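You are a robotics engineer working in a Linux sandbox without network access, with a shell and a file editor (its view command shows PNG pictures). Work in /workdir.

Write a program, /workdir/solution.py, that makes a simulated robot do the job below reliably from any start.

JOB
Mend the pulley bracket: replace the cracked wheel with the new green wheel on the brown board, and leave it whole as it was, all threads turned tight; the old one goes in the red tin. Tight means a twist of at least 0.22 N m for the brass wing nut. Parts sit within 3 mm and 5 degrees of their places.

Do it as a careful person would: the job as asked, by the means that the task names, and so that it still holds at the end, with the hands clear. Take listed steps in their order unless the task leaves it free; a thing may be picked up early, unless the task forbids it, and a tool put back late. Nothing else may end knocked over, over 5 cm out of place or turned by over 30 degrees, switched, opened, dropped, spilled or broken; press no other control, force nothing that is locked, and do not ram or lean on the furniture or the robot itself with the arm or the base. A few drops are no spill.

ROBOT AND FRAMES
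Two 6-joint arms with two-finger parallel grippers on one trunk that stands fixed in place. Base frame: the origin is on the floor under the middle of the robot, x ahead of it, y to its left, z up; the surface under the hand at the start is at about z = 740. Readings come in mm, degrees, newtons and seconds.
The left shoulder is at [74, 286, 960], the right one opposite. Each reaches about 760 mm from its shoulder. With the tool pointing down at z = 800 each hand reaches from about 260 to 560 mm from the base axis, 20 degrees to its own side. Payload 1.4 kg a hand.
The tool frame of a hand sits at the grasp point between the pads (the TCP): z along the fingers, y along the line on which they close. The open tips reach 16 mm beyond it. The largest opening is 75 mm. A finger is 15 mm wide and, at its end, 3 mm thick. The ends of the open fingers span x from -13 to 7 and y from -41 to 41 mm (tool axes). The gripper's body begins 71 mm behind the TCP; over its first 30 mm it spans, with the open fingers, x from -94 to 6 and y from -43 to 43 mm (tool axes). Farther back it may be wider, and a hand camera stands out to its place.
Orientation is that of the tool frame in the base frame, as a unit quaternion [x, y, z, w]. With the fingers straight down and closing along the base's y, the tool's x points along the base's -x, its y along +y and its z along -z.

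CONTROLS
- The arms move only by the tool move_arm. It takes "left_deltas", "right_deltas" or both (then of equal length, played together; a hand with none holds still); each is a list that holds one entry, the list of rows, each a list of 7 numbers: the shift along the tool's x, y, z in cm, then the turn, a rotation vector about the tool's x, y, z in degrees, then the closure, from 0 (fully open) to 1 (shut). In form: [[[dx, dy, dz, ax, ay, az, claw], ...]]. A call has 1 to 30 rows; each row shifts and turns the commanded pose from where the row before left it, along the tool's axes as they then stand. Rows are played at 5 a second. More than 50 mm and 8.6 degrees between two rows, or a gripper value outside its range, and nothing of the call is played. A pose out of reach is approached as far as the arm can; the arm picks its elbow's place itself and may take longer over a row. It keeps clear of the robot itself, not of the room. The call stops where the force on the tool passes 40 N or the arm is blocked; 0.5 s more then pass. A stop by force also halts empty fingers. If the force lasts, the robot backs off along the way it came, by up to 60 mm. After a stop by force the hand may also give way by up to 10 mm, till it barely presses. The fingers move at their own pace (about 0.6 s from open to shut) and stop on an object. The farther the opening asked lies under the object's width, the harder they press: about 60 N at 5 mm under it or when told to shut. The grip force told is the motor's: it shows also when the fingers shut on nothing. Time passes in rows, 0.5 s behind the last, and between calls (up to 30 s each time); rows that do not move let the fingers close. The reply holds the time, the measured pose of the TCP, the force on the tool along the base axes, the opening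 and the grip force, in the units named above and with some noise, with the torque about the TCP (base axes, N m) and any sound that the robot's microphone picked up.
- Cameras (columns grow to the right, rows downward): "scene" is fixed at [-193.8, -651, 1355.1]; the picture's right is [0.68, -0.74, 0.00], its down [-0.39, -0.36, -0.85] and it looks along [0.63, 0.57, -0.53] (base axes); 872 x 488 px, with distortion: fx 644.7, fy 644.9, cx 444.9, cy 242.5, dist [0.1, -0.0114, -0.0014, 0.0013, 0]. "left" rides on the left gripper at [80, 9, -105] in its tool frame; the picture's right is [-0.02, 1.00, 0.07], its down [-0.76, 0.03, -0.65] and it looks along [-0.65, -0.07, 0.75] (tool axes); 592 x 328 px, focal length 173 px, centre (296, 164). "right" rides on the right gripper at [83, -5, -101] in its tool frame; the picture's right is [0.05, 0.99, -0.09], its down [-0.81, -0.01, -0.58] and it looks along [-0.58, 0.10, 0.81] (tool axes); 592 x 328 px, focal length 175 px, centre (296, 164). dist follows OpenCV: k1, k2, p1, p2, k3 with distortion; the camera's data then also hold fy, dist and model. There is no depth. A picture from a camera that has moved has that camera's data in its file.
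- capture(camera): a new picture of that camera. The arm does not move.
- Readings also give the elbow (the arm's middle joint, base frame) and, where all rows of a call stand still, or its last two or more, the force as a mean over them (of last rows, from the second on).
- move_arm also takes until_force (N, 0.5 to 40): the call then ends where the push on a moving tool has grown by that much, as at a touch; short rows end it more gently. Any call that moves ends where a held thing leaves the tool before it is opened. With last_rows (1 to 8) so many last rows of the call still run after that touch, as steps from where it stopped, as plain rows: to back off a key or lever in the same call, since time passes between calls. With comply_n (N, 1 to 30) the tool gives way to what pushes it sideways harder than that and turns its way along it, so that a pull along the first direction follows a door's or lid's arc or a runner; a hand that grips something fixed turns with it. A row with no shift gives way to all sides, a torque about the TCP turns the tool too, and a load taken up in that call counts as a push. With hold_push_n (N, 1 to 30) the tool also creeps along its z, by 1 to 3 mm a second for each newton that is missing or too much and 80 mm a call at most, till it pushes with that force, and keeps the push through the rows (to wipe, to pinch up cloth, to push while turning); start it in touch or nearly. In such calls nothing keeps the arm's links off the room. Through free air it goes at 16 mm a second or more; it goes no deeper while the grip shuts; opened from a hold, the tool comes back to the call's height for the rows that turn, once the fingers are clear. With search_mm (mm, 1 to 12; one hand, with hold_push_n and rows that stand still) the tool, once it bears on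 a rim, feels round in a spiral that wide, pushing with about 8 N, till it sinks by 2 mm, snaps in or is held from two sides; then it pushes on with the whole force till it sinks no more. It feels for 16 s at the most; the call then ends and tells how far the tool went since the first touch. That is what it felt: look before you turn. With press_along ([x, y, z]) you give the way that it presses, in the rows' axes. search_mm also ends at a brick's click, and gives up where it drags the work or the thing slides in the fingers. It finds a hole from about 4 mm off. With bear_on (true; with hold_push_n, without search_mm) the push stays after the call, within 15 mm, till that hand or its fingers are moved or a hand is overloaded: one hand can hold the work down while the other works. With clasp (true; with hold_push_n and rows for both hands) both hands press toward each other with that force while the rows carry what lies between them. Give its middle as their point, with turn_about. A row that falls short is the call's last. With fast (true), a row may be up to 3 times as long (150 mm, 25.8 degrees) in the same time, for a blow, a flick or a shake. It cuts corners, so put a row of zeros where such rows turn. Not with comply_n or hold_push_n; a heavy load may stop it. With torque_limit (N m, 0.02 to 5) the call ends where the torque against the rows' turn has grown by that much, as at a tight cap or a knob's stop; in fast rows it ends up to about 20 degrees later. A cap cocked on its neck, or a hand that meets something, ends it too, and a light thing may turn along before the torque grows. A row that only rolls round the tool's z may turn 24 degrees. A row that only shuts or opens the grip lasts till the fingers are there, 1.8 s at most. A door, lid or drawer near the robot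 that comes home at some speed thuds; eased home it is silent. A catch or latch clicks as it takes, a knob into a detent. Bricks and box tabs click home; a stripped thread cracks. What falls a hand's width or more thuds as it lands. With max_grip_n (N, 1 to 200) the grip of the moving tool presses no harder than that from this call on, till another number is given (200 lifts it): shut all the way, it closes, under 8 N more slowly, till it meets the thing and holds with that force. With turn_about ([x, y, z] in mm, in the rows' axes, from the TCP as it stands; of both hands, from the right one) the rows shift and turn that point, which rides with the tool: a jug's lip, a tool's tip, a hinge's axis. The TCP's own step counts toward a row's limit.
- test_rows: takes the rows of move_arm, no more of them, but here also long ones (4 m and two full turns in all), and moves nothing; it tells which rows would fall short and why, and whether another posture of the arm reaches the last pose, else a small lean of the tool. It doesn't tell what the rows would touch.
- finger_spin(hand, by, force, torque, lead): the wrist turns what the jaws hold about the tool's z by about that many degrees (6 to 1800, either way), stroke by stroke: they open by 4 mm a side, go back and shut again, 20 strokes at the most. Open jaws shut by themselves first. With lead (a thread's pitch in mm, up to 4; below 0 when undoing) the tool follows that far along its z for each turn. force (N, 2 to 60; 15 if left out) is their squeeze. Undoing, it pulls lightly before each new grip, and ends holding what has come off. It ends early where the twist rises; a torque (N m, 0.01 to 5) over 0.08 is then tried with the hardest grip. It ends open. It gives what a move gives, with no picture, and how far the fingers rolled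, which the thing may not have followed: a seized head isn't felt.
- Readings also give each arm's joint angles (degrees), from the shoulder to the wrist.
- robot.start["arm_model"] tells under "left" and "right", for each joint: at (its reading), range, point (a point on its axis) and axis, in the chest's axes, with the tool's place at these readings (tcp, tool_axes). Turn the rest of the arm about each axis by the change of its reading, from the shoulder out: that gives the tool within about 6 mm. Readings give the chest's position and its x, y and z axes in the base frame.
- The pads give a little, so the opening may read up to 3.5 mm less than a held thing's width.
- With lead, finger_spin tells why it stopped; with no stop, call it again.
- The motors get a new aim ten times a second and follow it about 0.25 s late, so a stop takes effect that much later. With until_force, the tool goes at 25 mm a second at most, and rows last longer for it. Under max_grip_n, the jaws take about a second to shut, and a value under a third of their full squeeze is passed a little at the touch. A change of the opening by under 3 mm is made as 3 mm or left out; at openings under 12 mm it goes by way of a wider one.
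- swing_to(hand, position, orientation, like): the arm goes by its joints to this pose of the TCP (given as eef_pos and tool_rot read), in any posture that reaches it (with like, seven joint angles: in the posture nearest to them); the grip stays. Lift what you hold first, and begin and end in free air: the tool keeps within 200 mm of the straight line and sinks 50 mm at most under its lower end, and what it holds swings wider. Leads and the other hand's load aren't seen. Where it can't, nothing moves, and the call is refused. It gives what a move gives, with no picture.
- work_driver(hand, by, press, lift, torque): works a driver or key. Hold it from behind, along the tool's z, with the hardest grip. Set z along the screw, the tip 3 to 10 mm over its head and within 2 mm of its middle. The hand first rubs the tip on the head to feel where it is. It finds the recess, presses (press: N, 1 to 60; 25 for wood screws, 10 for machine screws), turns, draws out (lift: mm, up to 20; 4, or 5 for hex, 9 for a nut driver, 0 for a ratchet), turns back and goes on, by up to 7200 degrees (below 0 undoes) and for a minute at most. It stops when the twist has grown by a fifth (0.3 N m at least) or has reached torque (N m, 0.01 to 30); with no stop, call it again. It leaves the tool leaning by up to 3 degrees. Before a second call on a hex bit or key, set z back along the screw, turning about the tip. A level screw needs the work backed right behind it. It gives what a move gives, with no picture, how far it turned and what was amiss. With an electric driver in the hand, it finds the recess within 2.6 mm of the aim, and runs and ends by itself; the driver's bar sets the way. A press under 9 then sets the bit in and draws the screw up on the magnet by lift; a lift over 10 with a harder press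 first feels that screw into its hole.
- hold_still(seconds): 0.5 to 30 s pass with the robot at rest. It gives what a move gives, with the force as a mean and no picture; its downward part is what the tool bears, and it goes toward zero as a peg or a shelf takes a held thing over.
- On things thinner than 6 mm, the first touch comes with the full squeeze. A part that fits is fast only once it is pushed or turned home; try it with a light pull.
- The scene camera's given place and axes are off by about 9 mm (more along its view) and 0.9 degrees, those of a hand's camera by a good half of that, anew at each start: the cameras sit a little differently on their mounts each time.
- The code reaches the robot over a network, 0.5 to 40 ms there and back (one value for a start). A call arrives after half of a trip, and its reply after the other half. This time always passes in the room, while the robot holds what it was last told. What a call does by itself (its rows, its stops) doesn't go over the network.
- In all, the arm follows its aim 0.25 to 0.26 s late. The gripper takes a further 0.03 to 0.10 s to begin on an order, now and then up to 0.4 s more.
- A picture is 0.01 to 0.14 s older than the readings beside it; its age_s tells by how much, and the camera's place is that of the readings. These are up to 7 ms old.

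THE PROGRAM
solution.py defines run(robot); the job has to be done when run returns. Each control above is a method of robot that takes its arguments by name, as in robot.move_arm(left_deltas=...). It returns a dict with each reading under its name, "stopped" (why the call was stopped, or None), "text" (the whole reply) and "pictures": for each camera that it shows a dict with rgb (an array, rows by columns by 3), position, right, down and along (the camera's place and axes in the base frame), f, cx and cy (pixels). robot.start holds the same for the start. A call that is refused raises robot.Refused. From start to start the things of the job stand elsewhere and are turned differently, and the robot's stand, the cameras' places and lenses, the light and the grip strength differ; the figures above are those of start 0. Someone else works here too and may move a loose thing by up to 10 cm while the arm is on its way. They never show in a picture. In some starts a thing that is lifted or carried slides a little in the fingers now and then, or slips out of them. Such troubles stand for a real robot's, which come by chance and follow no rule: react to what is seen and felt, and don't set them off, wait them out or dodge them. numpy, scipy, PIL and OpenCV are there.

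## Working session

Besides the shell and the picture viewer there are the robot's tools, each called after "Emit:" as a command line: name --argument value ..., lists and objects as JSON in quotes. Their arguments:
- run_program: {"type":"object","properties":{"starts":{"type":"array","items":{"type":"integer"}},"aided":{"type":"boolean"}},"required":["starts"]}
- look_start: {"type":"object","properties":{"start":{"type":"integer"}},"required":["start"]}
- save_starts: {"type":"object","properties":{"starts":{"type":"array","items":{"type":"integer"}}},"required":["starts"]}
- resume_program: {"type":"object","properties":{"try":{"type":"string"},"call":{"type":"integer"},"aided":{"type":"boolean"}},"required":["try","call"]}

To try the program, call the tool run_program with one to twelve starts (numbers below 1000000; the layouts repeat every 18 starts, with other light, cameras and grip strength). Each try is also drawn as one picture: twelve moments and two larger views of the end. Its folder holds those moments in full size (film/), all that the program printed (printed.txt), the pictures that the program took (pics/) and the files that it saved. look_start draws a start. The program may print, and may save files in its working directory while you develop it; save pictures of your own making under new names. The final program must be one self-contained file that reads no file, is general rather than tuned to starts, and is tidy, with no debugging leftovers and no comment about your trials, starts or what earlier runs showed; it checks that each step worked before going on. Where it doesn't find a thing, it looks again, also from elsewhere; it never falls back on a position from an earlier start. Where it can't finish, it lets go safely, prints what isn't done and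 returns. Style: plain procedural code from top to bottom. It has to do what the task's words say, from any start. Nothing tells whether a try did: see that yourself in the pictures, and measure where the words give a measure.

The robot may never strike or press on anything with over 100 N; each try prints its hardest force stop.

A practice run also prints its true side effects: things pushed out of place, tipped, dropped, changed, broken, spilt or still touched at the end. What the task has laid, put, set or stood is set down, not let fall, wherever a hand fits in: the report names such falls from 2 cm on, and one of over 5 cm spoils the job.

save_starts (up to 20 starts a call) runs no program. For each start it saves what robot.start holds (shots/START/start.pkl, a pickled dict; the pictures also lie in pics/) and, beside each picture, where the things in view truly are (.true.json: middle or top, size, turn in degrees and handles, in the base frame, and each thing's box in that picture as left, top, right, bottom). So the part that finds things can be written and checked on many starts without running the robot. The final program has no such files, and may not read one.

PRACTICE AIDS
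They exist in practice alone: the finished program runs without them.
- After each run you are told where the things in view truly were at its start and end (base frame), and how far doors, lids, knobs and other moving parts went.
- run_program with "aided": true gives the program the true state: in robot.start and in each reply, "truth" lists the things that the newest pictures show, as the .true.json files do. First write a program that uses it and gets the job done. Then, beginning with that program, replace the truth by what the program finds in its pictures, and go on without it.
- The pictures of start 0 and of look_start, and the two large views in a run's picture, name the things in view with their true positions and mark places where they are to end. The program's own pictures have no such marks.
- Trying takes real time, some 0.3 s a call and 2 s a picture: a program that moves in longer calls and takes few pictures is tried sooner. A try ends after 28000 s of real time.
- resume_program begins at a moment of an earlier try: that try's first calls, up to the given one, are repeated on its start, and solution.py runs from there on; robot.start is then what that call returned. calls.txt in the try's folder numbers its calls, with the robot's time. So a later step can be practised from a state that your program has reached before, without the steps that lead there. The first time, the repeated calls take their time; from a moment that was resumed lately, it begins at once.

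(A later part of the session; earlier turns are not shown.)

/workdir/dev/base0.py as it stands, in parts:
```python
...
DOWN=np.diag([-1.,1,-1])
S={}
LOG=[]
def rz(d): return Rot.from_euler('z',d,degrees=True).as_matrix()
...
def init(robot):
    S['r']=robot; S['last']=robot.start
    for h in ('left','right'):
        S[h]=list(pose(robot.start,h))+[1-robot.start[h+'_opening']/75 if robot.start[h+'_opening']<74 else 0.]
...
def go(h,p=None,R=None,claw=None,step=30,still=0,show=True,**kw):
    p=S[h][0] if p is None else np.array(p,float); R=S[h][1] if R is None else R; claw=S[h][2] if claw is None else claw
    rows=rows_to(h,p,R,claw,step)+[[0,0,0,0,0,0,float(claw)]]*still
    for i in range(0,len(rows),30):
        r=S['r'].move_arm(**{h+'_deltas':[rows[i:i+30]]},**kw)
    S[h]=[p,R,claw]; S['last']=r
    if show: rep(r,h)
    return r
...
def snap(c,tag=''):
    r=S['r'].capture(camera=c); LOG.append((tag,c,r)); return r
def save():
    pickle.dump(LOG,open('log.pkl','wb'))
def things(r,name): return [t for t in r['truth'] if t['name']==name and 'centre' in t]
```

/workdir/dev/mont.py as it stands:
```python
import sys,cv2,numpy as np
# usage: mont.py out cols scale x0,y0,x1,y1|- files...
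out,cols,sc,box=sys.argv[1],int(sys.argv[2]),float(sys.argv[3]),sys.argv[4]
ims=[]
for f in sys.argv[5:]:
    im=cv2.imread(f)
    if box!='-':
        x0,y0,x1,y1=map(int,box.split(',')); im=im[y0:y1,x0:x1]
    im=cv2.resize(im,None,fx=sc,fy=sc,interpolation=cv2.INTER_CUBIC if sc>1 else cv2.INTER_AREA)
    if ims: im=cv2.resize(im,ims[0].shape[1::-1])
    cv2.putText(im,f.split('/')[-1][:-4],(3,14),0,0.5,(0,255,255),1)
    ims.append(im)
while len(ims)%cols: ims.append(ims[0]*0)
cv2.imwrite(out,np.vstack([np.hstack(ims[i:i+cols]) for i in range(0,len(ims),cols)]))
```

View /workdir/tmp/v.png

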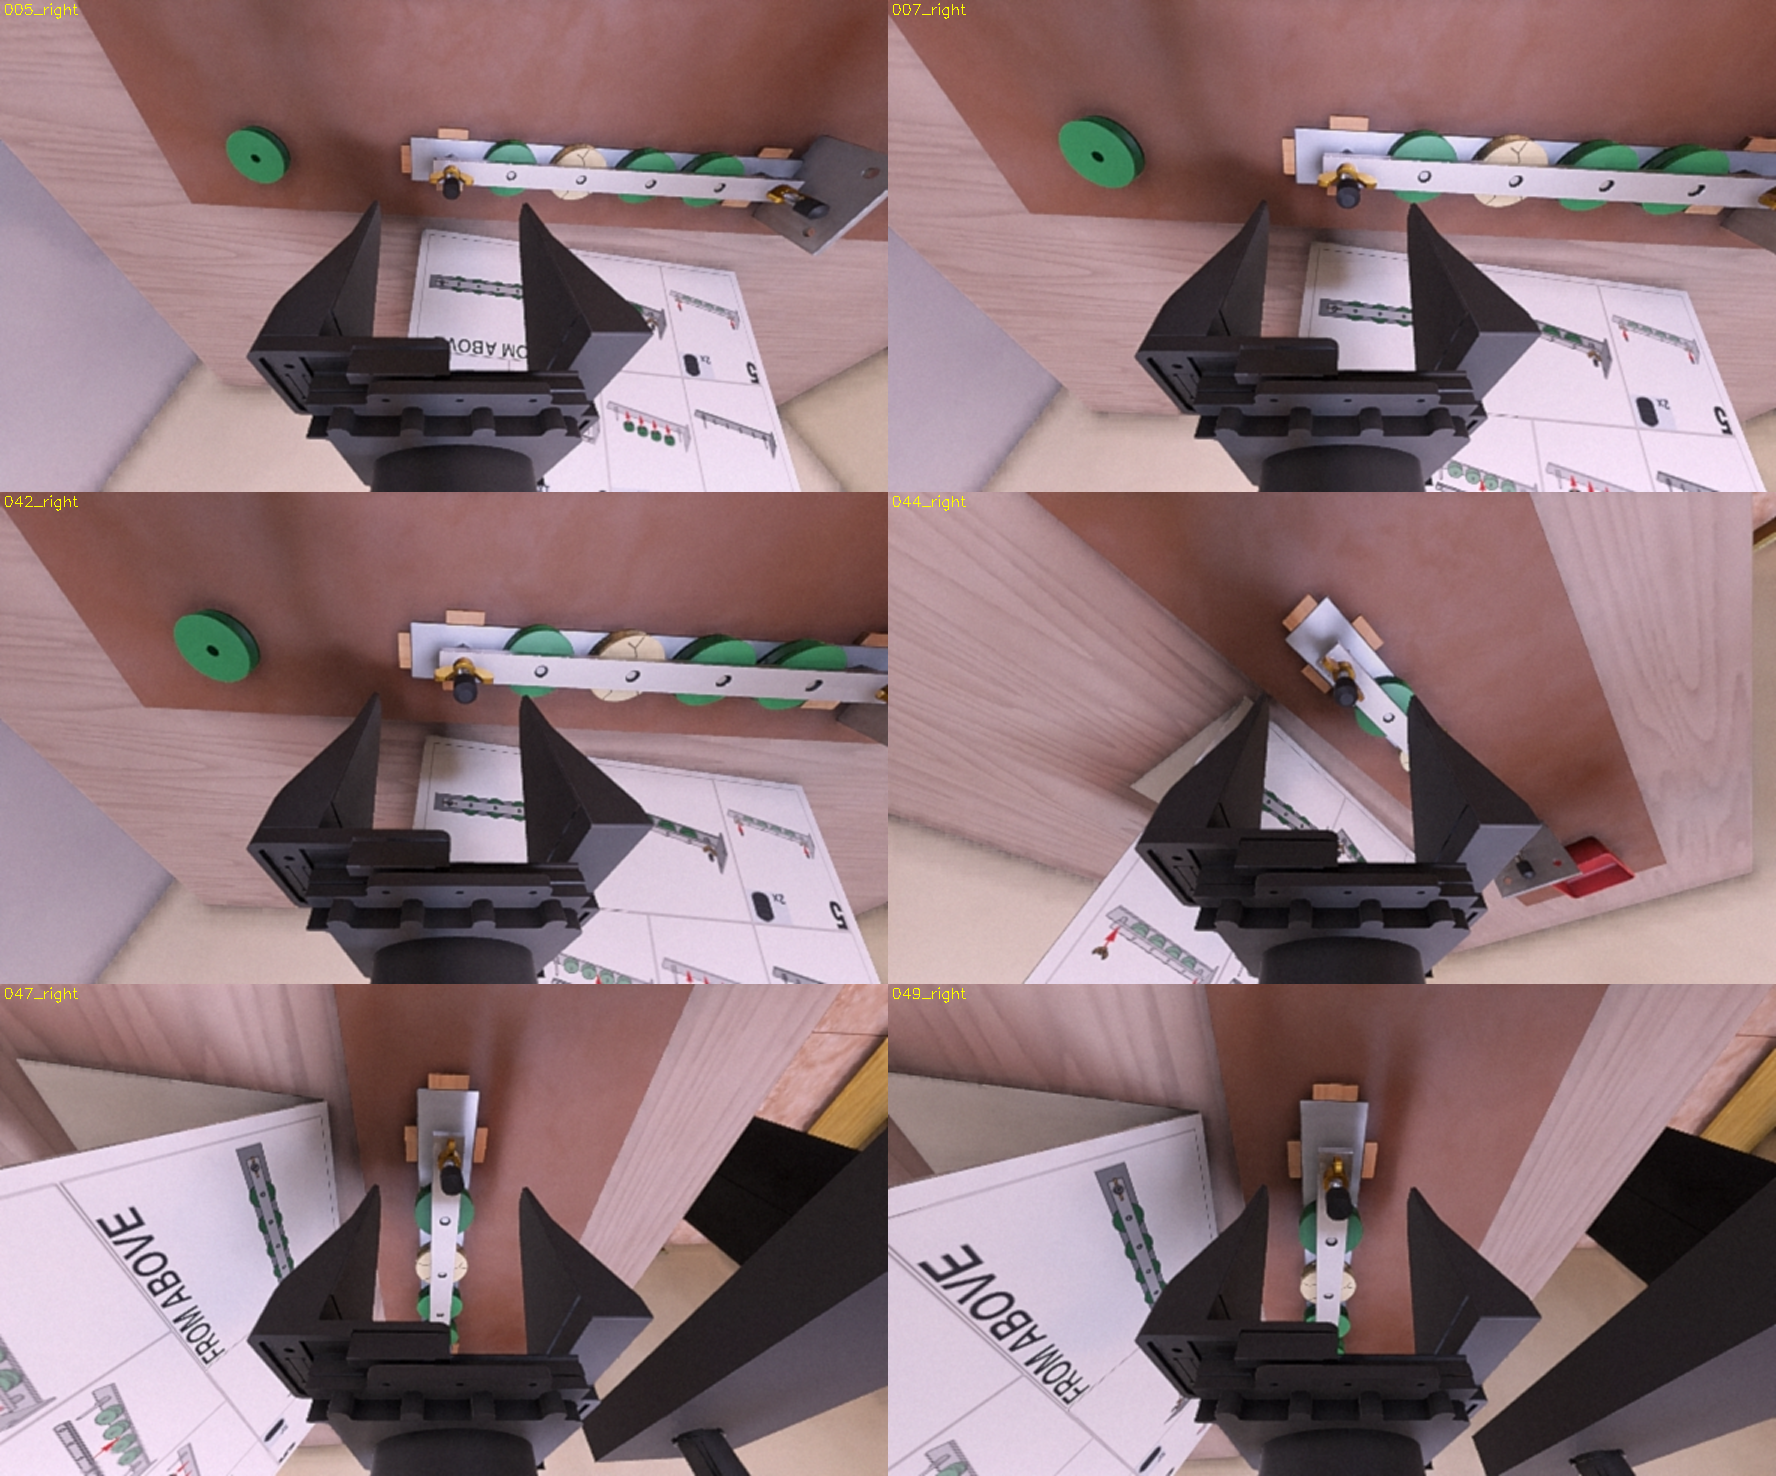

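View /workdir/runs/002_start8/film.png

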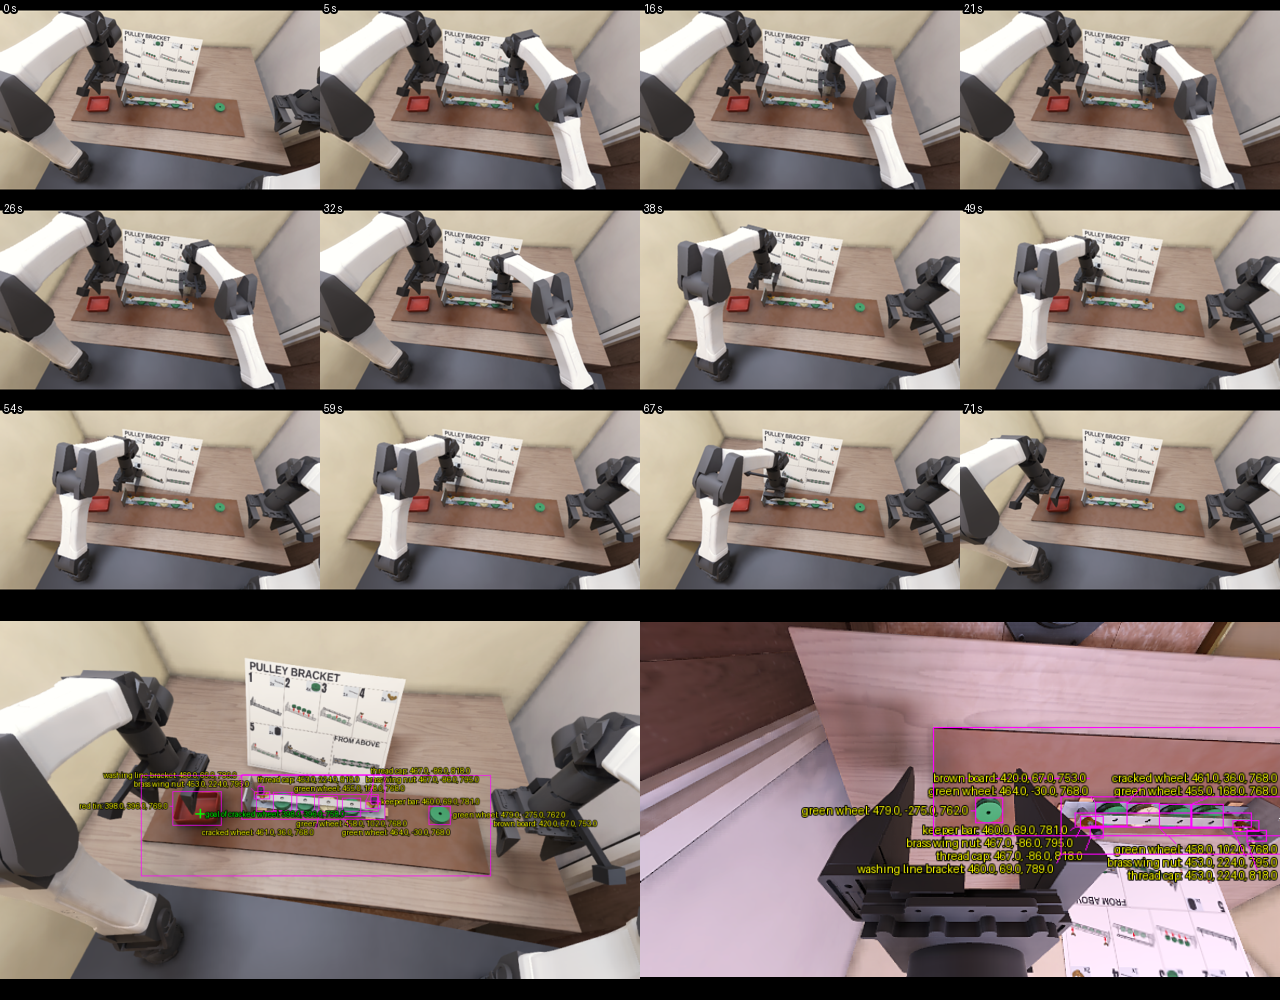

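```bash
cd /workdir; P=runs/002_start8/pics; python3 dev/mont.py tmp/v.png 2 4.5 200,60,400,180 $P/007_right.png $P/049_right.png $P/059_left.png $P/097_left.png; ls runs/002_start8/film; python3 -c "
import cv2,glob
for f in sorted(glob.glob('/workdir/runs/002_start8/film/*')): print(f[-20:],cv2.imread(f).shape)" | tail -3; head -8 runs/002_start8/calls.txt | cut -c1-200
```

```text
00_0s.png
01_5s.png
02_16s.png
03_21s.png
04_26s.png
05_32s.png
06_38s.png
07_49s.png
08_54s.png
09_59s.png
10_67s.png
11_71s.png
art8/film/09_59s.png (400, 640, 3)
art8/film/10_67s.png (400, 640, 3)
art8/film/11_71s.png (400, 640, 3)
1 3.1 s move_arm
2 3.9 s move_arm
3 5.2 s move_arm
4 5.2 s capture
5 6.3 s move_arm
6 6.3 s capture
7 7.0 s move_arm
8 7.8 s move_arm
```

View /workdir/tmp/v.png

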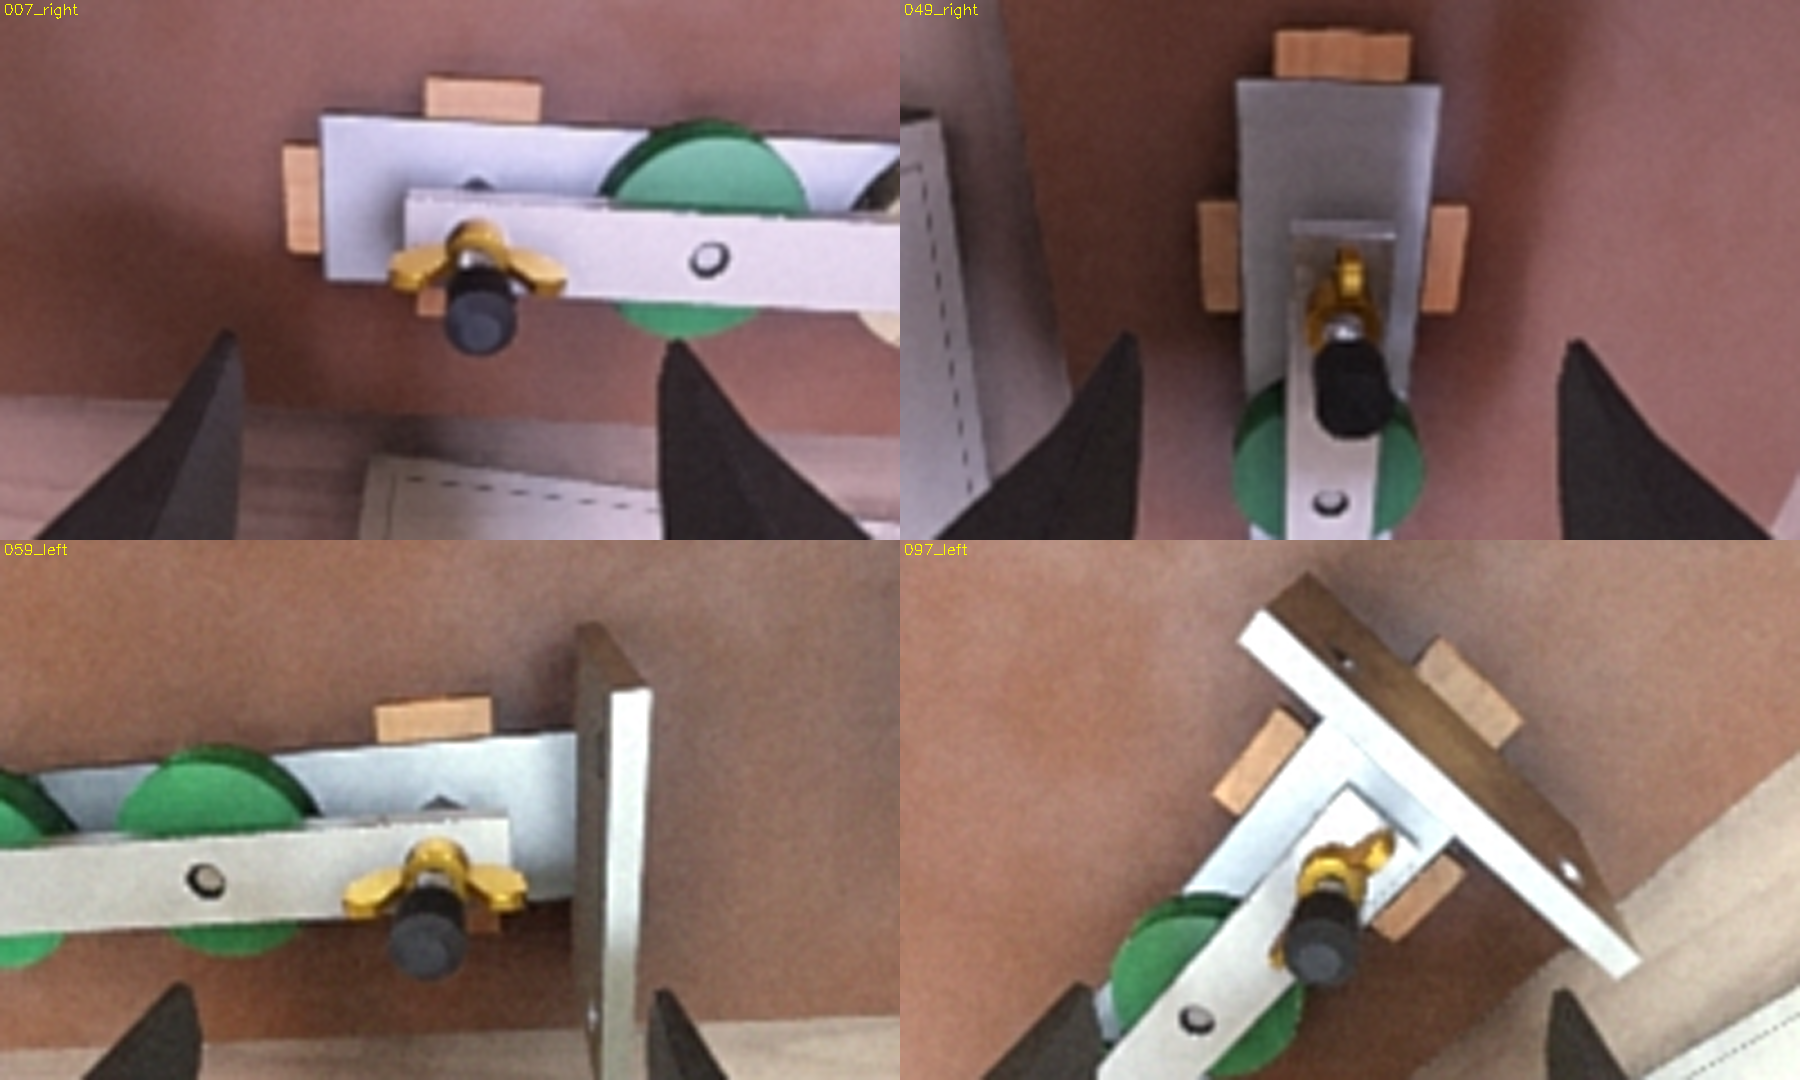

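```bash
cd /workdir; cat > tmp/c.py <<'E'
import json,numpy as np,collections
D=collections.defaultdict(list)
for s in range(18):
    th={}
    for c in ['scene','left','right']:
        for t in json.load(open(f'shots/{s}/pics/000_{c}.true.json'))['things']:
            if 'foot_top_z' in t: th[(t['name'],tuple(t['centre']))]=t
    T=list(th.values()); g=lambda n:[t for t in T if t['name']==n]
    w=g('cracked wheel')[0]; z0=w['centre'][2]-14
    caps=sorted([np.array(t['centre']) for t in g('thread cap')],key=lambda c:c[1])
    o=(caps[0]+caps[1])/2; Y=(caps[1]-caps[0]); D['len'].append([np.linalg.norm(Y)]);Y/=np.linalg.norm(Y); X=np.cross(Y,[0,0,1])
    for n in ['keeper bar','brass wing nut','thread cap','brown board','washing line bracket','red tin','cracked wheel','pulley bracket leaflet']:
        for t in g(n)[:1]: D[n].append([(t['centre']-o)@X,(t['centre']-o)@Y,t['foot_top_z'][0]-z0,t['centre'][2]-z0,t['foot_top_z'][1]-z0])
    nw=min(g('green wheel'),key=lambda t:t['centre'][1]); tin=g('red tin')[0]
    print(s,'new',np.round([(nw['centre']-o)@X,(nw['centre']-o)@Y,nw['centre'][2]-z0]),nw['tilt'],'r',round(np.hypot(nw['centre'][0]-60,nw['centre'][1]+300)),'tin',np.round([(tin['centre']-o)@X,(tin['centre']-o)@Y]),'reach R:',[round(np.hypot(c[0]-60,c[1]+300)) for c in (caps[0],w['centre'],o,caps[1])],'L:',[round(np.hypot(c[0]-60,c[1]-300)) for c in (caps[0],w['centre'],o,caps[1],tin['centre'])])
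for k,v in D.items(): print(k,np.mean(v,0).round(2),np.std(v,0).round(2))
E
python3 tmp/c.py
cat > dev/e2.py <<'E'
def run(robot):
    init(robot)
    LOG.append(('start',None,robot.start))
    caps=sorted([np.array(t['centre']) for t in things(robot.start,'thread cap')],key=lambda c:c[1])
    o=(caps[0]+caps[1])/2; Y=caps[1]-caps[0]; yaw=np.degrees(np.arctan2(-Y[0],Y[1])); B=rz(yaw)
    go('left',[300,380,950],DOWN); 
    for h,sg in (('right',-1),('left',1)):
        for (x,y,z,a,tx,ty,cl) in [(-100,100,130,0,0,0,0),(0,155,50,0,0,0,0),(0,155,45,45,0,0,.3),(0,155,45,90,0,0,.6),(0,155,45,0,0,0,.8),(0,155,45,-45,0,0,1),(0,155,45,-90,0,0,0),(0,155,45,0,0,0,0),
             (0,0,30,0,0,0,0),(0,0,30,-90,0,0,0),(-90,0,0,-90,0,0,0),(-90,155,-20,0,0,0,0),(-90,155,0,0,15,0,0),(-90,155,0,0,0,-20,0),(-30,300,30,0,0,0,0)]:
            r=go(h,o+B@[x,y*sg,z],B@rz(a*sg)@Rot.from_euler('xy',[tx,ty],degrees=True).as_matrix()@DOWN,claw=cl,still=2)
            c=snap(h); c.update({k:v for k,v in r.items() if k not in c})
        snap('scene')
        go(h,S[h][0]+[0,0,80]); go(h,[300,sg*380,950],DOWN)
    print(list(snap('left')))
    save()
E
cat dev/base0.py dev/e2.py > solution.py
```

```text
0 new [  44. -269.    8.] 0 r 464 tin [-38. 347.] reach R: [411, 435, 447, 528] L: [744, 653, 631, 540, 439]
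1 new [  53. -352.    8.] 0 r 486 tin [-45. 350.] reach R: [422, 459, 474, 564] L: [738, 658, 638, 564, 480]
2 new [ -50. -300.    8.] 0 r 418 tin [-29. 356.] reach R: [487, 534, 550, 646] L: [670, 592, 574, 507, 456]
3 new [-113. -297.    8.] 0 r 323 tin [-46. 333.] reach R: [468, 525, 544, 649] L: [624, 547, 530, 469, 413]
4 new [ -64. -263.    8.] 0 r 413 tin [-33. 358.] reach R: [488, 527, 543, 632] L: [687, 605, 585, 511, 442]
5 new [ -25. -289.    8.] 0 r 465 tin [-36. 336.] reach R: [501, 541, 556, 644] L: [650, 564, 543, 465, 393]
6 new [  81. -274.    6.] 13 r 572 tin [-27. 369.] reach R: [527, 586, 606, 710] L: [506, 424, 405, 348, 350]
7 new [  44. -379.    8.] 0 r 452 tin [-19. 361.] reach R: [411, 459, 478, 579] L: [641, 554, 533, 454, 400]
8 new [   3. -345.    8.] 0 r 420 tin [-47. 329.] reach R: [460, 523, 544, 655] L: [561, 480, 462, 400, 351]
9 new [  75. -271.    6.] 15 r 485 tin [-39. 348.] reach R: [450, 516, 537, 651] L: [568, 490, 472, 414, 380]
10 new [ -16. -353.    8.] 0 r 488 tin [-39. 347.] reach R: [508, 547, 562, 649] L: [587, 494, 472, 385, 311]
11 new [ -70. -341.    8.] 0 r 282 tin [ -1. 334.] reach R: [374, 433, 454, 566] L: [656, 579, 561, 497, 478]
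12 new [ -29. -330.    8.] 0 r 381 tin [-46. 334.] reach R: [431, 485, 503, 607] L: [634, 552, 533, 462, 392]
13 new [   3. -350.    8.] 0 r 383 tin [-29. 323.] reach R: [412, 473, 494, 605] L: [661, 591, 574, 520, 481]
14 new [ 106. -322.    0.] 0 r 471 tin [-23. 359.] reach R: [405, 470, 492, 608] L: [621, 546, 530, 473, 449]
15 new [   7. -335.    8.] 0 r 439 tin [-26. 316.] reach R: [442, 487, 505, 602] L: [614, 522, 500, 415, 351]
16 new [ 118. -282.    0.] 0 r 582 tin [-16. 350.] reach R: [455, 477, 488, 563] L: [727, 634, 611, 516, 432]
17 new [ -12. -320.    8.] 0 r 483 tin [-21. 352.] reach R: [500, 538, 551, 637] L: [634, 544, 522, 437, 375]
len [310.12] [0.32]
keeper bar [-0.15  0.1  23.44 27.44 31.44] [0.3  0.32 0.5  0.5  0.5 ]
brass wing nut [ -0.   155.06  31.44  41.44  51.44] [0.   0.16 0.5  0.5  0.5 ]
thread cap [ -0.   155.06  55.44  64.28  72.44] [0.   0.16 0.5  0.45 0.5 ]
brown board [-40.22   0.21  -8.    -1.     6.  ] [0.33 0.34 0.   0.   0.  ]
washing line bracket [-0.14  0.11  0.   35.   70.  ] [0.32 0.29 0.   0.   0.  ]
red tin [-31.08 344.54   0.    15.    30.  ] [12.05 13.92  0.    0.    0.  ]
cracked wheel [ -0.24 -32.95   6.    14.    22.  ] [0.34 0.28 0.   0.   0.  ]
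pulley bracket leaflet [196.85  23.69  -8.   124.57 257.57] [ 8.33 24.35  0.    0.49  0.49]
```

Emit:
run_program --starts '[0,2,6,13]' --aided true

```text
start 0: the program ran to its end; ended at 73 s after 68 calls; force stops 0; side effects: none; picture: runs/003_start0/film.png
truly, at the start (base frame, mm): green wheel middle [496.0, -67.0, 762.0], turned -96.0 degrees; green wheel middle [490.0, -133.0, 762.0], turned -96.0 degrees; green wheel middle [503.0, -438.0, 756.0], turned -116.0 degrees; green wheel middle [477.0, -264.0, 762.0], turned -96.0 degrees; keeper bar middle [487.0, -165.0, 775.0], turned -96.0 degrees; brass wing nut middle [502.0, -11.0, 789.0], turned -96.0 degrees; thread cap middle [502.0, -11.0, 812.0], turned -96.0 degrees; brass wing nut middle [471.0, -320.0, 789.0], turned -96.0 degrees; thread cap middle [471.0, -320.0, 812.0], turned -96.0 degrees; cracked wheel middle [483.0, -198.0, 762.0], turned -96.0 degrees; red tin top [483.0, 184.0, 752.0], turned 38.0 degrees; red tin middle [483.0, 184.0, 763.0], turned 38.0 degrees; washing line bracket middle [487.0, -165.0, 783.0], turned -96.0 degrees; brown board middle [447.0, -161.0, 747.0], turned -96.0 degrees
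truly, at the end (base frame, mm): green wheel middle [496.0, -67.0, 762.0], turned -96.0 degrees; green wheel middle [490.0, -133.0, 762.0], turned -96.0 degrees; green wheel middle [503.0, -438.0, 756.0], turned -116.0 degrees; green wheel middle [477.0, -264.0, 762.0], turned -96.0 degrees; keeper bar middle [487.0, -165.0, 775.0], turned -96.0 degrees; brass wing nut middle [502.0, -11.0, 789.0], turned -96.0 degrees; thread cap middle [502.0, -11.0, 812.0], turned -96.0 degrees; brass wing nut middle [471.0, -320.0, 789.0], turned -96.0 degrees; thread cap middle [471.0, -320.0, 812.0], turned -96.0 degrees; cracked wheel middle [483.0, -198.0, 762.0], turned -96.0 degrees; red tin top [483.0, 184.0, 752.0], turned 38.0 degrees; brown board middle [447.0, -161.0, 747.0], turned -96.0 degrees; red tin middle [483.0, 184.0, 763.0], turned 38.0 degrees; washing line bracket middle [487.0, -165.0, 783.0], turned -96.0 degrees
3.3] [-0.24, -0.35, -0.05] op 74.9 0.1 None []
left t 46.5 cmd [501.97 -11.27 862.  ] err [-34.67  43.97  25.4 ] rot [-2.87 -4.56  1.02] F [-1.0, 0.4, -0.4] [-0.22, -0.36, 0.01] op 74.9 0.2 None []
left t 48.7 cmd [501.97 -11.27 857.  ] err [-53.07  53.47  25.6 ] rot [-0.18 -0.19  0.86] F [0.8, -0.8, 0.0] [0.0, 0.06, 0.02] op 52.8 0.0 None []
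left t 50.8 cmd [501.97 -11.27 857.  ] err [-52.47  53.77  25.2 ] rot [-0.25 -0.23  0.79] F [0.4, 0.8, -0.3] [-0.02, -0.04, -0.01] op 30.0 0.0 None []
left t 54.2 cmd [501.97 -11.27 857.  ] err [-42.57  48.27  25.6 ] rot [-1.75 -2.78  1.14] F [-4.4, 2.8, -1.8] [-0.13, -0.23, 0.03] op 14.8 0.0 None []
left t 56.5 cmd [501.97 -11.27 857.  ] err [-34.07  40.77  24.2 ] rot [-3.49 -4.69  0.99] F [-5.8, 3.5, -1.2] [-0.34, -0.42, 0.03] op 0.0 45.9 None []
left t 58.9 cmd [501.97 -11.27 857.  ] err [-31.67  39.67  24.5 ] rot [-5.85 -3.54 46.19] F [-1.5, 1.2, 0.4] [-0.02, 0.0, -0.01] op 74.9 0.1 None []
left t 62.3 cmd [501.97 -11.27 857.  ] err [-32.57  39.87  23.7 ] rot [-5.72 -3.49 46.  ] F [3.5, -2.5, -0.1] [0.0, -0.02, 0.02] op 74.9 0.1 None []
left t 63.2 cmd [ 486.5 -165.5  842. ] err [ 12.3 164.2  41.7] rot [-7.56 -4.93 45.89] F [-3.1, 1.1, 0.0] [-0.09, -0.16, -0.04] op 74.9 0.2 None []
left t 64.0 cmd [ 486.5 -165.5  842. ] err [ 11.8 164.1  40.3] rot [-11.07   2.09 132.24] F [-2.8, 1.2, 0.3] [-0.13, -0.19, 0.01] op 74.9 0.0 None []
left t 64.7 cmd [ 396.95 -156.52  812.  ] err [104.75 152.22  70.4 ] rot [-12.4    2.47 132.3 ] F [-2.1, 1.2, 1.7] [-0.18, -0.24, 0.03] op 74.9 0.1 None []
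left t 66.6 cmd [412.42  -2.29 792.  ] err [ 20.68 -39.21  74.7 ] rot [-7.52 -1.52 84.96] F [-3.3, 3.5, -0.7] [-0.02, -0.07, -0.01] op 74.9 0.2 None []
left t 67.5 cmd [412.42  -2.29 812.  ] err [ 32.48 -47.41  71.7 ] rot [-13.91  -3.89  84.9 ] F [-6.9, 4.2, -1.5] [-0.22, -0.37, 0.03] op 74.9 0.0 None []
left t 68.4 cmd [412.42  -2.29 812.  ] err [ 25.18 -42.11  73.5 ] rot [-11.68  16.75  84.32] F [-5.0, 4.7, -2.3] [-0.12, -0.13, 0.0] op 74.9 0.0 None []
left t 70.6 cmd [486.6 136.  842. ] err [-185.   -83.2   58.4] rot [-9.27 16.91 84.91] F [1.6, -0.4, -1.8] [-0.03, -0.04, 0.01] op 74.9 0.0 None []
left t 71.8 cmd [486.6 136.  922. ] err [-178.6  -60.6   53.5] rot [-9.4  16.91 84.91] F [-0.7, -1.3, -1.1] [0.01, -0.05, 0.01] op 74.9 0.1 None []
left t 72.9 cmd [300. 380. 950.] err [ -39.6 -333.8   47.9] rot [-10.5   16.75  79.5 ] F [2.0, -0.4, 0.3] [0.01, 0.02, 0.02] op 74.9 0.0 None []
['stopped', 'text', 'taken', 'truth', 'pictures']

start 2: the program ran to its end; ended at 77 s after 68 calls; force stops 0; side effects: none; picture: runs/003_start2/film.png
truly, at the start (base frame, mm): green wheel middle [538.0, 77.0, 756.0], turned -92.0 degrees; green wheel middle [536.0, 11.0, 756.0], turned -92.0 degrees; green wheel middle [477.0, -321.0, 750.0], turned 142.0 degrees; green wheel middle [532.0, -121.0, 756.0], turned -92.0 degrees; keeper bar middle [535.0, -22.0, 769.0], turned -92.0 degrees; brass wing nut middle [539.0, 133.0, 783.0], turned -92.0 degrees; thread cap middle [539.0, 133.0, 806.0], turned -92.0 degrees; brass wing nut middle [531.0, -177.0, 783.0], turned -92.0 degrees; thread cap middle [531.0, -177.0, 806.0], turned -92.0 degrees; cracked wheel middle [534.0, -55.0, 756.0], turned -92.0 degrees; red tin top [515.0, 335.0, 746.0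], turned 32.0 degrees; red tin middle [515.0, 335.0, 757.0], turned 32.0 degrees; hall door middle [6.0, -767.0, 993.0], turned to 0.0 degrees (shut 0.0, open 100.0)
truly, at the end (base frame, mm): green wheel middle [538.0, 77.0, 756.0], turned -92.0 degrees; green wheel middle [536.0, 11.0, 756.0], turned -92.0 degrees; green wheel middle [477.0, -321.0, 750.0], turned 142.0 degrees; green wheel middle [532.0, -121.0, 756.0], turned -92.0 degrees; keeper bar middle [535.0, -22.0, 769.0], turned -92.0 degrees; brass wing nut middle [539.0, 133.0, 783.0], turned -92.0 degrees; thread cap middle [539.0, 133.0, 806.0], turned -92.0 degrees; brass wing nut middle [531.0, -177.0, 783.0], turned -92.0 degrees; thread cap middle [531.0, -177.0, 806.0], turned -92.0 degrees; cracked wheel middle [534.0, -55.0, 756.0], turned -92.0 degrees; red tin top [515.0, 335.0, 746.0], turned 32.0 degrees; hall door lever middle [295.0, -774.0, 1014.0], turned to -0.0 degrees (shut 0.0, open 40.0); hall door middle [6.0, -767.0, 993.0], turned to 0.0 degrees (shut 0.0, open 100.0); red tin middle [515.0, 335.0, 757.0], turned 32.0 degrees
truly, parts that move: hall door turns from 0 (shut) to 100 (open) degrees: 0 at the start, 0 to 0 on the way, 0 at the end; hall door lever turns from 0 (shut) to 40 (open) degrees: -0 at the start, -0 to -0 on the way, -0 at the end
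] rot [-0.11  0.   -0.01] F [6.3, -3.0, 1.3] [0.04, 0.04, 0.02] op 75.1 0.0 None []
left t 44.1 cmd [539.   132.95 856.  ] err [-70.9  -33.65  52.4 ] rot [-0.23 -0.23 -0.01] F [4.9, -2.1, 2.0] [0.02, 0.03, -0.02] op 75.1 0.1 None []
left t 46.3 cmd [539.   132.95 851.  ] err [-70.6  -33.95  50.9 ] rot [-0.11 -0.04 -0.09] F [4.4, -1.9, 1.0] [0.01, 0.0, 0.0] op 52.9 0.0 None []
left t 48.4 cmd [539.   132.95 851.  ] err [-69.6  -33.55  51.  ] rot [-0.25 -0.4  -0.14] F [2.5, -0.6, 0.0] [0.04, 0.01, 0.01] op 30.1 0.1 None []
left t 51.8 cmd [539.   132.95 851.  ] err [-68.5  -34.35  51.8 ] rot [-0.35 -0.57  0.22] F [-2.7, 1.4, -0.6] [-0.01, -0.01, 0.02] op 14.9 0.0 None []
left t 53.9 cmd [539.   132.95 851.  ] err [-68.9  -33.55  51.6 ] rot [-0.18 -0.42  0.32] F [-1.3, 1.5, -1.4] [0.03, -0.01, -0.01] op 0.0 43.8 None []
left t 56.1 cmd [539.   132.95 851.  ] err [-70.   -34.05  51.4 ] rot [-0.09 -0.4   0.18] F [2.8, -2.2, 0.4] [0.04, 0.0, 0.02] op 74.9 0.0 None []
left t 59.5 cmd [539.   132.95 851.  ] err [-70.3  -33.55  51.8 ] rot [-0.12 -0.23 -0.13] F [-1.7, -0.3, -1.7] [-0.02, -0.02, -0.01] op 74.9 0.0 None []
left t 60.2 cmd [535. -22. 836.] err [-66.6 112.   65.6] rot [-0.12 -0.34 -0.01] F [-6.0, 3.0, -0.6] [0.0, -0.02, -0.01] op 74.9 0.2 None []
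left t 63.6 cmd [535. -22. 836.] err [-67.5 109.9  63.8] rot [-0.17 -0.48  0.51] F [-1.4, 2.0, 0.1] [-0.03, 0.01, 0.02] op 74.9 0.0 None []
left t 65.3 cmd [445.03 -19.68 806.  ] err [-67.03 109.98  63.3 ] rot [-0.25 -0.24 -0.3 ] F [0.9, -0.7, 0.0] [0.01, 0.01, -0.02] op 74.9 0.0 None []
left t 68.7 cmd [449.03 135.27 786.  ] err [-67.63 109.53  63.  ] rot [ 0.11 -0.46 -0.13] F [-0.3, 0.1, 0.2] [-0.01, 0.02, -0.01] op 74.9 0.1 None []
left t 70.1 cmd [449.03 135.27 806.  ] err [-67.73 108.93  64.  ] rot [-0.42 -0.72 -0.  ] F [-2.0, -0.2, 0.0] [0.01, 0.01, 0.02] op 74.9 0.1 None []
left t 71.8 cmd [449.03 135.27 806.  ] err [-67.33 110.03  62.4 ] rot [-0.24 -0.39  0.16] F [1.8, -0.5, -0.8] [-0.01, -0.02, 0.02] op 74.9 0.0 None []
left t 74.0 cmd [512.75 278.67 836.  ] err [-67.65 109.63  61.8 ] rot [-0.35 -0.68  0.33] F [-2.7, -0.9, -0.8] [-0.03, 0.0, 0.03] op 74.9 0.1 None []
left t 75.3 cmd [512.75 278.67 916.  ] err [-69.05 109.73  61.7 ] rot [-0.47 -0.57  0.22] F [-6.6, -0.1, -2.5] [-0.02, -0.02, -0.03] op 74.9 0.0 None []
left t 77.4 cmd [300. 380. 950.] err [-69.3 112.6  61. ] rot [ 0.   -0.69  0.11] F [3.0, 1.3, 1.6] [0.01, 0.04, 0.02] op 74.9 0.1 None []
['stopped', 'text', 'taken', 'truth', 'pictures']

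start 6: the program ran to its end; ended at 77 s after 68 calls; force stops 0; side effects: hall door leaf is still touched; picture: runs/003_start6/film.png
truly, at the start (base frame, mm): green wheel middle [420.0, 265.0, 768.0], turned -76.0 degrees; green wheel middle [436.0, 201.0, 768.0], turned -76.0 degrees; green wheel middle [587.0, -78.0, 760.0], turned 26.0 degrees; green wheel middle [467.0, 73.0, 768.0], turned -76.0 degrees; keeper bar middle [443.0, 169.0, 782.0], turned -76.0 degrees; brass wing nut middle [407.0, 320.0, 796.0], turned -76.0 degrees; thread cap middle [407.0, 320.0, 819.0], turned -76.0 degrees; brass wing nut middle [480.0, 18.0, 796.0], turned -76.0 degrees; thread cap middle [480.0, 18.0, 819.0], turned -76.0 degrees; cracked wheel middle [451.0, 137.0, 768.0], turned -76.0 degrees; red tin top [331.0, 521.0, 758.0], turned 64.0 degrees; hall door lever middle [409.0, -620.0, 1027.0], turned to -0.0 degrees (shut 0.0, open 40.0); washing line bracket middle [443.0, 169.0, 789.0], turned -76.0 degrees; brown board middle [404.0, 160.0, 753.0], turned -76.0 degrees; red tin middle [331.0, 521.0, 769.0], turned 64.0 degrees; hall door middle [128.0, -688.0, 1005.0], turned to 0.0 degrees (shut 0.0, open 100.0)
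truly, at the end (base frame, mm): green wheel middle [420.0, 265.0, 768.0], turned -76.0 degrees; green wheel middle [436.0, 201.0, 768.0], turned -76.0 degrees; green wheel middle [587.0, -78.0, 760.0], turned 26.0 degrees; green wheel middle [467.0, 73.0, 768.0], turned -76.0 degrees; keeper bar middle [443.0, 169.0, 782.0], turned -76.0 degrees; brass wing nut middle [407.0, 320.0, 796.0], turned -76.0 degrees; thread cap middle [407.0, 320.0, 819.0], turned -76.0 degrees; brass wing nut middle [480.0, 18.0, 796.0], turned -76.0 degrees; thread cap middle [480.0, 18.0, 819.0], turned -76.0 degrees; cracked wheel middle [451.0, 137.0, 768.0], turned -76.0 degrees; red tin top [331.0, 521.0, 758.0], turned 64.0 degrees; hall door lever middle [409.0, -622.0, 1027.0], turned to -0.0 degrees (shut 0.0, open 40.0); hall door middle [128.0, -689.0, 1005.0], turned to 0.1 degrees (shut 0.0, open 100.0); red tin middle [331.0, 521.0, 769.0], turned 64.0 degrees; washing line bracket middle [443.0, 169.0, 789.0], turned -76.0 degrees; brown board middle [404.0, 160.0, 753.0], turned -76.0 degrees
truly, parts that move: hall door lever turns from 0 (shut) to 40 (open) degrees: -0 at the start, -0 to -0 on the way, -0 at the end; hall door turns from 0 (shut) to 100 (open) degrees: 0 at the start, 0 to 0.1 on the way, 0.1 at the end
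 measured one []
left t 41.7 cmd [322.8  242.71 949.  ] err [-1.1   0.49  0.6 ] rot [ 0.13 -0.1  -0.04] F [0.8, -0.3, 0.7] [-0.02, 0.0, -0.02] op 75.0 0.1 None []
left t 43.6 cmd [407.08 319.66 869.  ] err [0.82 1.54 0.  ] rot [0.21 0.14 0.55] F [-1.6, -0.8, -0.6] [-0.02, 0.03, 0.03] op 75.0 0.1 None []
left t 45.8 cmd [407.08 319.66 864.  ] err [-2.78  2.04  0.  ] rot [ 0.29  0.42 -0.02] F [1.8, -0.4, 0.1] [-0.02, -0.01, -0.02] op 53.0 0.0 None []
left t 47.9 cmd [407.08 319.66 864.  ] err [-2.48  2.34 -0.2 ] rot [0.17 0.59 0.06] F [2.2, 0.6, 0.3] [0.0, 0.0, -0.01] op 30.1 0.1 None []
left t 51.3 cmd [407.08 319.66 864.  ] err [-2.58  2.54 -0.1 ] rot [ 0.13 -0.1   0.66] F [-2.4, 0.0, 0.8] [0.03, -0.02, 0.02] op 15.0 0.1 None []
left t 53.4 cmd [407.08 319.66 864.  ] err [-3.08  2.44 -1.  ] rot [0.34 0.38 0.67] F [2.8, -0.2, -1.0] [-0.04, -0.02, 0.0] op 0.0 39.6 None []
left t 55.5 cmd [407.08 319.66 864.  ] err [-2.58  3.24 -0.3 ] rot [0.21 0.27 0.38] F [1.3, -0.8, -0.8] [0.0, -0.01, 0.0] op 74.6 0.0 None []
left t 58.9 cmd [407.08 319.66 864.  ] err [-2.38  2.24  0.4 ] rot [ 0.21  0.14 -0.04] F [1.8, -0.3, -0.3] [-0.01, 0.01, 0.01] op 74.6 0.2 None []
left t 61.0 cmd [443.5 169.  849. ] err [-0.9  3.3 -0.5] rot [0.11 0.01 0.08] F [-2.6, 1.3, 0.0] [0.01, 0.01, -0.02] op 74.6 0.1 None []
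left t 64.3 cmd [443.5 169.  849. ] err [-2.5  3.5 -1.4] rot [0.12 0.34 0.54] F [-2.4, 1.8, -0.9] [-0.04, 0.0, 0.01] op 74.6 0.0 None []
left t 66.1 cmd [356.02 147.85 819.  ] err [-2.42  2.15 -1.4 ] rot [0.12 0.34 0.22] F [0.1, 0.4, -1.8] [-0.01, 0.01, -0.01] op 74.6 0.0 None []
left t 69.4 cmd [319.6  298.52 799.  ] err [-3.3   2.48  0.1 ] rot [0.27 0.61 0.19] F [1.4, 0.4, -0.3] [0.0, -0.01, -0.01] op 74.6 0.1 None []
left t 70.7 cmd [319.6  298.52 819.  ] err [-2.3   2.98  0.  ] rot [ 0.04  0.09 -0.13] F [-1.7, 0.9, 0.4] [-0.01, -0.01, 0.06] op 74.6 0.1 None []
left t 72.5 cmd [319.6  298.52 819.  ] err [-2.7   2.08 -0.1 ] rot [0.44 0.1  0.37] F [0.4, -1.2, 0.6] [0.02, 0.02, 0.03] op 74.6 0.1 None []
left t 74.6 cmd [343.85 453.55 849.  ] err [-3.55  1.55 -1.6 ] rot [0.21 0.14 0.66] F [-1.7, -0.5, 0.3] [0.01, -0.02, 0.0] op 74.6 0.1 None []
left t 75.8 cmd [343.85 453.55 929.  ] err [-2.45  0.95 -0.4 ] rot [-0.04  0.34  0.42] F [-0.3, 0.6, -2.1] [0.02, -0.03, -0.04] op 74.6 0.1 None []
left t 76.9 cmd [300. 380. 950.] err [-0.1  2.  -1.1] rot [ 0.23 -0.23  0.23] F [1.8, 1.0, -0.2] [0.06, -0.01, 0.04] op 74.6 0.0 None []
['stopped', 'text', 'taken', 'truth', 'pictures']

start 13: the program ran to its end; ended at 73 s after 68 calls; force stops 0; side effects: none; picture: runs/003_start13/film.png
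truly, at the start (base frame, mm): green wheel middle [519.0, 25.0, 772.0], turned -102.0 degrees; green wheel middle [505.0, -39.0, 772.0], turned -102.0 degrees; green wheel middle [426.0, -414.0, 766.0], turned 28.0 degrees; green wheel middle [477.0, -168.0, 772.0], turned -102.0 degrees; keeper bar middle [498.0, -71.0, 785.0], turned -102.0 degrees; brass wing nut middle [531.0, 80.0, 799.0], turned -102.0 degrees; thread cap middle [531.0, 80.0, 822.0], turned -102.0 degrees; brass wing nut middle [465.0, -223.0, 799.0], turned -102.0 degrees; thread cap middle [465.0, -223.0, 822.0], turned -102.0 degrees; cracked wheel middle [491.0, -104.0, 772.0], turned -102.0 degrees; red tin top [538.0, 250.0, 762.0], turned 2.0 degrees; brown board middle [459.0, -63.0, 757.0], turned -102.0 degrees; washing line bracket middle [498.0, -71.0, 793.0], turned -102.0 degrees; red tin middle [538.0, 250.0, 773.0], turned 2.0 degrees
truly, at the end (base frame, mm): green wheel middle [519.0, 25.0, 772.0], turned -102.0 degrees; green wheel middle [505.0, -39.0, 772.0], turned -102.0 degrees; green wheel middle [426.0, -414.0, 766.0], turned 28.0 degrees; green wheel middle [477.0, -168.0, 772.0], turned -102.0 degrees; keeper bar middle [498.0, -71.0, 785.0], turned -102.0 degrees; brass wing nut middle [531.0, 80.0, 799.0], turned -102.0 degrees; thread cap middle [531.0, 80.0, 822.0], turned -102.0 degrees; cracked wheel middle [491.0, -104.0, 772.0], turned -102.0 degrees; red tin top [538.0, 250.0, 762.0], turned 2.0 degrees; brown board middle [459.0, -63.0, 757.0], turned -102.0 degrees; washing line bracket middle [498.0, -71.0, 793.0], turned -102.0 degrees
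[-0.48 -0.18  0.24] F [-3.4, 2.2, -0.8] [-0.01, 0.02, -0.02] op 74.9 0.0 None []
left t 39.7 cmd [530.99  79.95 872.  ] err [-91.69  -2.75  56.  ] rot [-0.26 -0.32  1.15] F [-4.0, 1.6, -0.2] [0.0, 0.03, 0.01] op 74.9 0.1 None []
left t 41.8 cmd [530.99  79.95 867.  ] err [-90.59  -3.95  55.1 ] rot [-0.34 -0.46  0.64] F [3.2, -1.5, 0.3] [-0.01, -0.01, 0.0] op 53.0 0.0 None []
left t 44.0 cmd [530.99  79.95 867.  ] err [-90.69  -3.65  54.9 ] rot [-0.46 -0.52  0.68] F [4.1, -1.2, 0.5] [-0.01, 0.02, -0.03] op 30.0 0.1 None []
left t 47.3 cmd [530.99  79.95 867.  ] err [-89.49  -3.35  57.3 ] rot [-0.53 -0.63  0.92] F [-2.5, 2.2, -1.0] [0.03, -0.06, 0.02] op 14.8 0.1 None []
left t 49.5 cmd [530.99  79.95 867.  ] err [-89.79  -3.15  54.9 ] rot [-0.43 -0.55  0.98] F [1.8, -1.0, 0.5] [-0.02, 0.01, -0.01] op 0.0 40.1 None []
left t 51.6 cmd [530.99  79.95 867.  ] err [-89.89  -3.05  54.9 ] rot [-0.28 -0.38  1.09] F [3.0, -1.1, 0.3] [-0.02, 0.0, 0.01] op 74.9 0.0 None []
left t 54.9 cmd [530.99  79.95 867.  ] err [-90.49  -3.55  55.3 ] rot [-0.16 -0.44  0.58] F [2.3, -0.9, 1.2] [-0.01, 0.0, -0.02] op 74.9 0.0 None []
left t 55.9 cmd [498.  -71.5 852. ] err [-64.  123.8  68.4] rot [-0.54 -0.75  0.47] F [1.8, -0.6, 0.3] [0.0, 0.0, -0.03] op 74.9 0.1 None []
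left t 59.2 cmd [498.  -71.5 852. ] err [-63.8 124.5  66.8] rot [-0.39 -0.61  1.09] F [2.4, -1.5, -0.1] [-0.02, 0.01, 0.0] op 74.9 0.1 None []
left t 61.0 cmd [410.06 -52.35 822.  ] err [-65.26 121.75  65.4 ] rot [-0.55 -0.59  0.68] F [1.9, -1.3, -0.6] [-0.02, 0.01, 0.02] op 74.9 0.1 None []
left t 64.3 cmd [443.05  99.1  802.  ] err [-65.75 123.5   63.7 ] rot [-0.29 -0.55  0.58] F [0.8, -0.1, -0.2] [0.01, 0.01, -0.02] op 74.9 0.1 None []
left t 65.6 cmd [443.05  99.1  822.  ] err [-65.35 122.5   64.2 ] rot [-1.   -0.87  0.35] F [-1.6, 1.1, -0.2] [-0.06, -0.03, -0.06] op 74.9 0.0 None []
left t 67.4 cmd [443.05  99.1  822.  ] err [-65.55 123.    63.1 ] rot [-0.38 -0.68  0.81] F [1.6, -1.3, 0.3] [0.01, 0.01, -0.01] op 74.9 0.0 None []
left t 69.5 cmd [532.54 228.01 852.  ] err [-68.14 122.99  64.9 ] rot [-0.58 -1.09  0.7 ] F [-3.7, 0.1, -0.9] [0.0, 0.03, 0.02] op 74.9 0.0 None []
left t 70.7 cmd [532.54 228.01 932.  ] err [-69.64 123.49  37.1 ] rot [-0.58 -1.09  0.58] F [-1.5, -0.6, -0.7] [-0.03, 0.01, 0.05] op 74.9 0.1 None []
left t 73.2 cmd [300. 380. 950.] err [-71.  122.4  30.9] rot [-0.34 -1.03  1.03] F [-0.3, -0.2, -0.7] [-0.01, 0.0, 0.04] op 74.9 0.1 None []
['stopped', 'text', 'taken', 'truth', 'pictures']
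```

```bash
cd /workdir; for s in 0 2 6 13; do echo == $s; grep -v 'None \[\]' runs/003_start$s/printed.txt | head -3 | cut -c1-420; done; head -19 runs/003_start2/printed.txt | cut -c1-110 | tail -6; python3 dev/mont.py tmp/v.png 3 0.9 - runs/003_start2/film/0[678]* runs/003_start6/film/0[56]* runs/003_start13/film/07*
```

```text
== 0
['stopped', 'text', 'taken', 'truth', 'pictures']
== 2
['stopped', 'text', 'taken', 'truth', 'pictures']
== 6
right t 39.8 cmd [ 300. -380.  950.] err [ -39.4 -131.1   48.8] rot [5.16 1.15 0.  ] F [-1.0, 1.1, 0.0] [0.05, 0.07, -0.02] op 74.9 0.1 stopped in row 11 (right hand): the arm was blocked (forearm on something outside); the commanded pose is now the measured one []
['stopped', 'text', 'taken', 'truth', 'pictures']
== 13
['stopped', 'text', 'taken', 'truth', 'pictures']
right t 32.8 cmd [ 441.03 -174.63  806.  ] err [ -24.63 -119.37   22.9 ] rot [-0.06 -0.8  -0.36] F [1.0, -0.1,
right t 34.5 cmd [ 441.03 -174.63  806.  ] err [ -24.83 -118.97   22.8 ] rot [ 0.14 -0.28 -0.01] F [2.4, 0.2, 
right t 36.7 cmd [ 497.27 -321.13  836.  ] err [ -24.07 -118.87   22.5 ] rot [ 0.34 -0.58 -0.24] F [-3.7, 0.8,
right t 37.9 cmd [ 497.27 -321.13  916.  ] err [ -26.67 -116.57   22.  ] rot [ 0.22 -1.03 -0.13] F [-3.5, 2.2,
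right t 39.8 cmd [ 300. -380.  950.] err [ -25.9 -119.4   22.1] rot [ 0.23 -0.34 -0.46] F [2.0, -1.3, 1.2] [0.
left t 43.0 cmd [437.61  80.55 936.  ] err [-1.71  0.85 -1.7 ] rot [-0.11  0.   -0.01] F [6.3, -3.0, 1.3] [0.0
```

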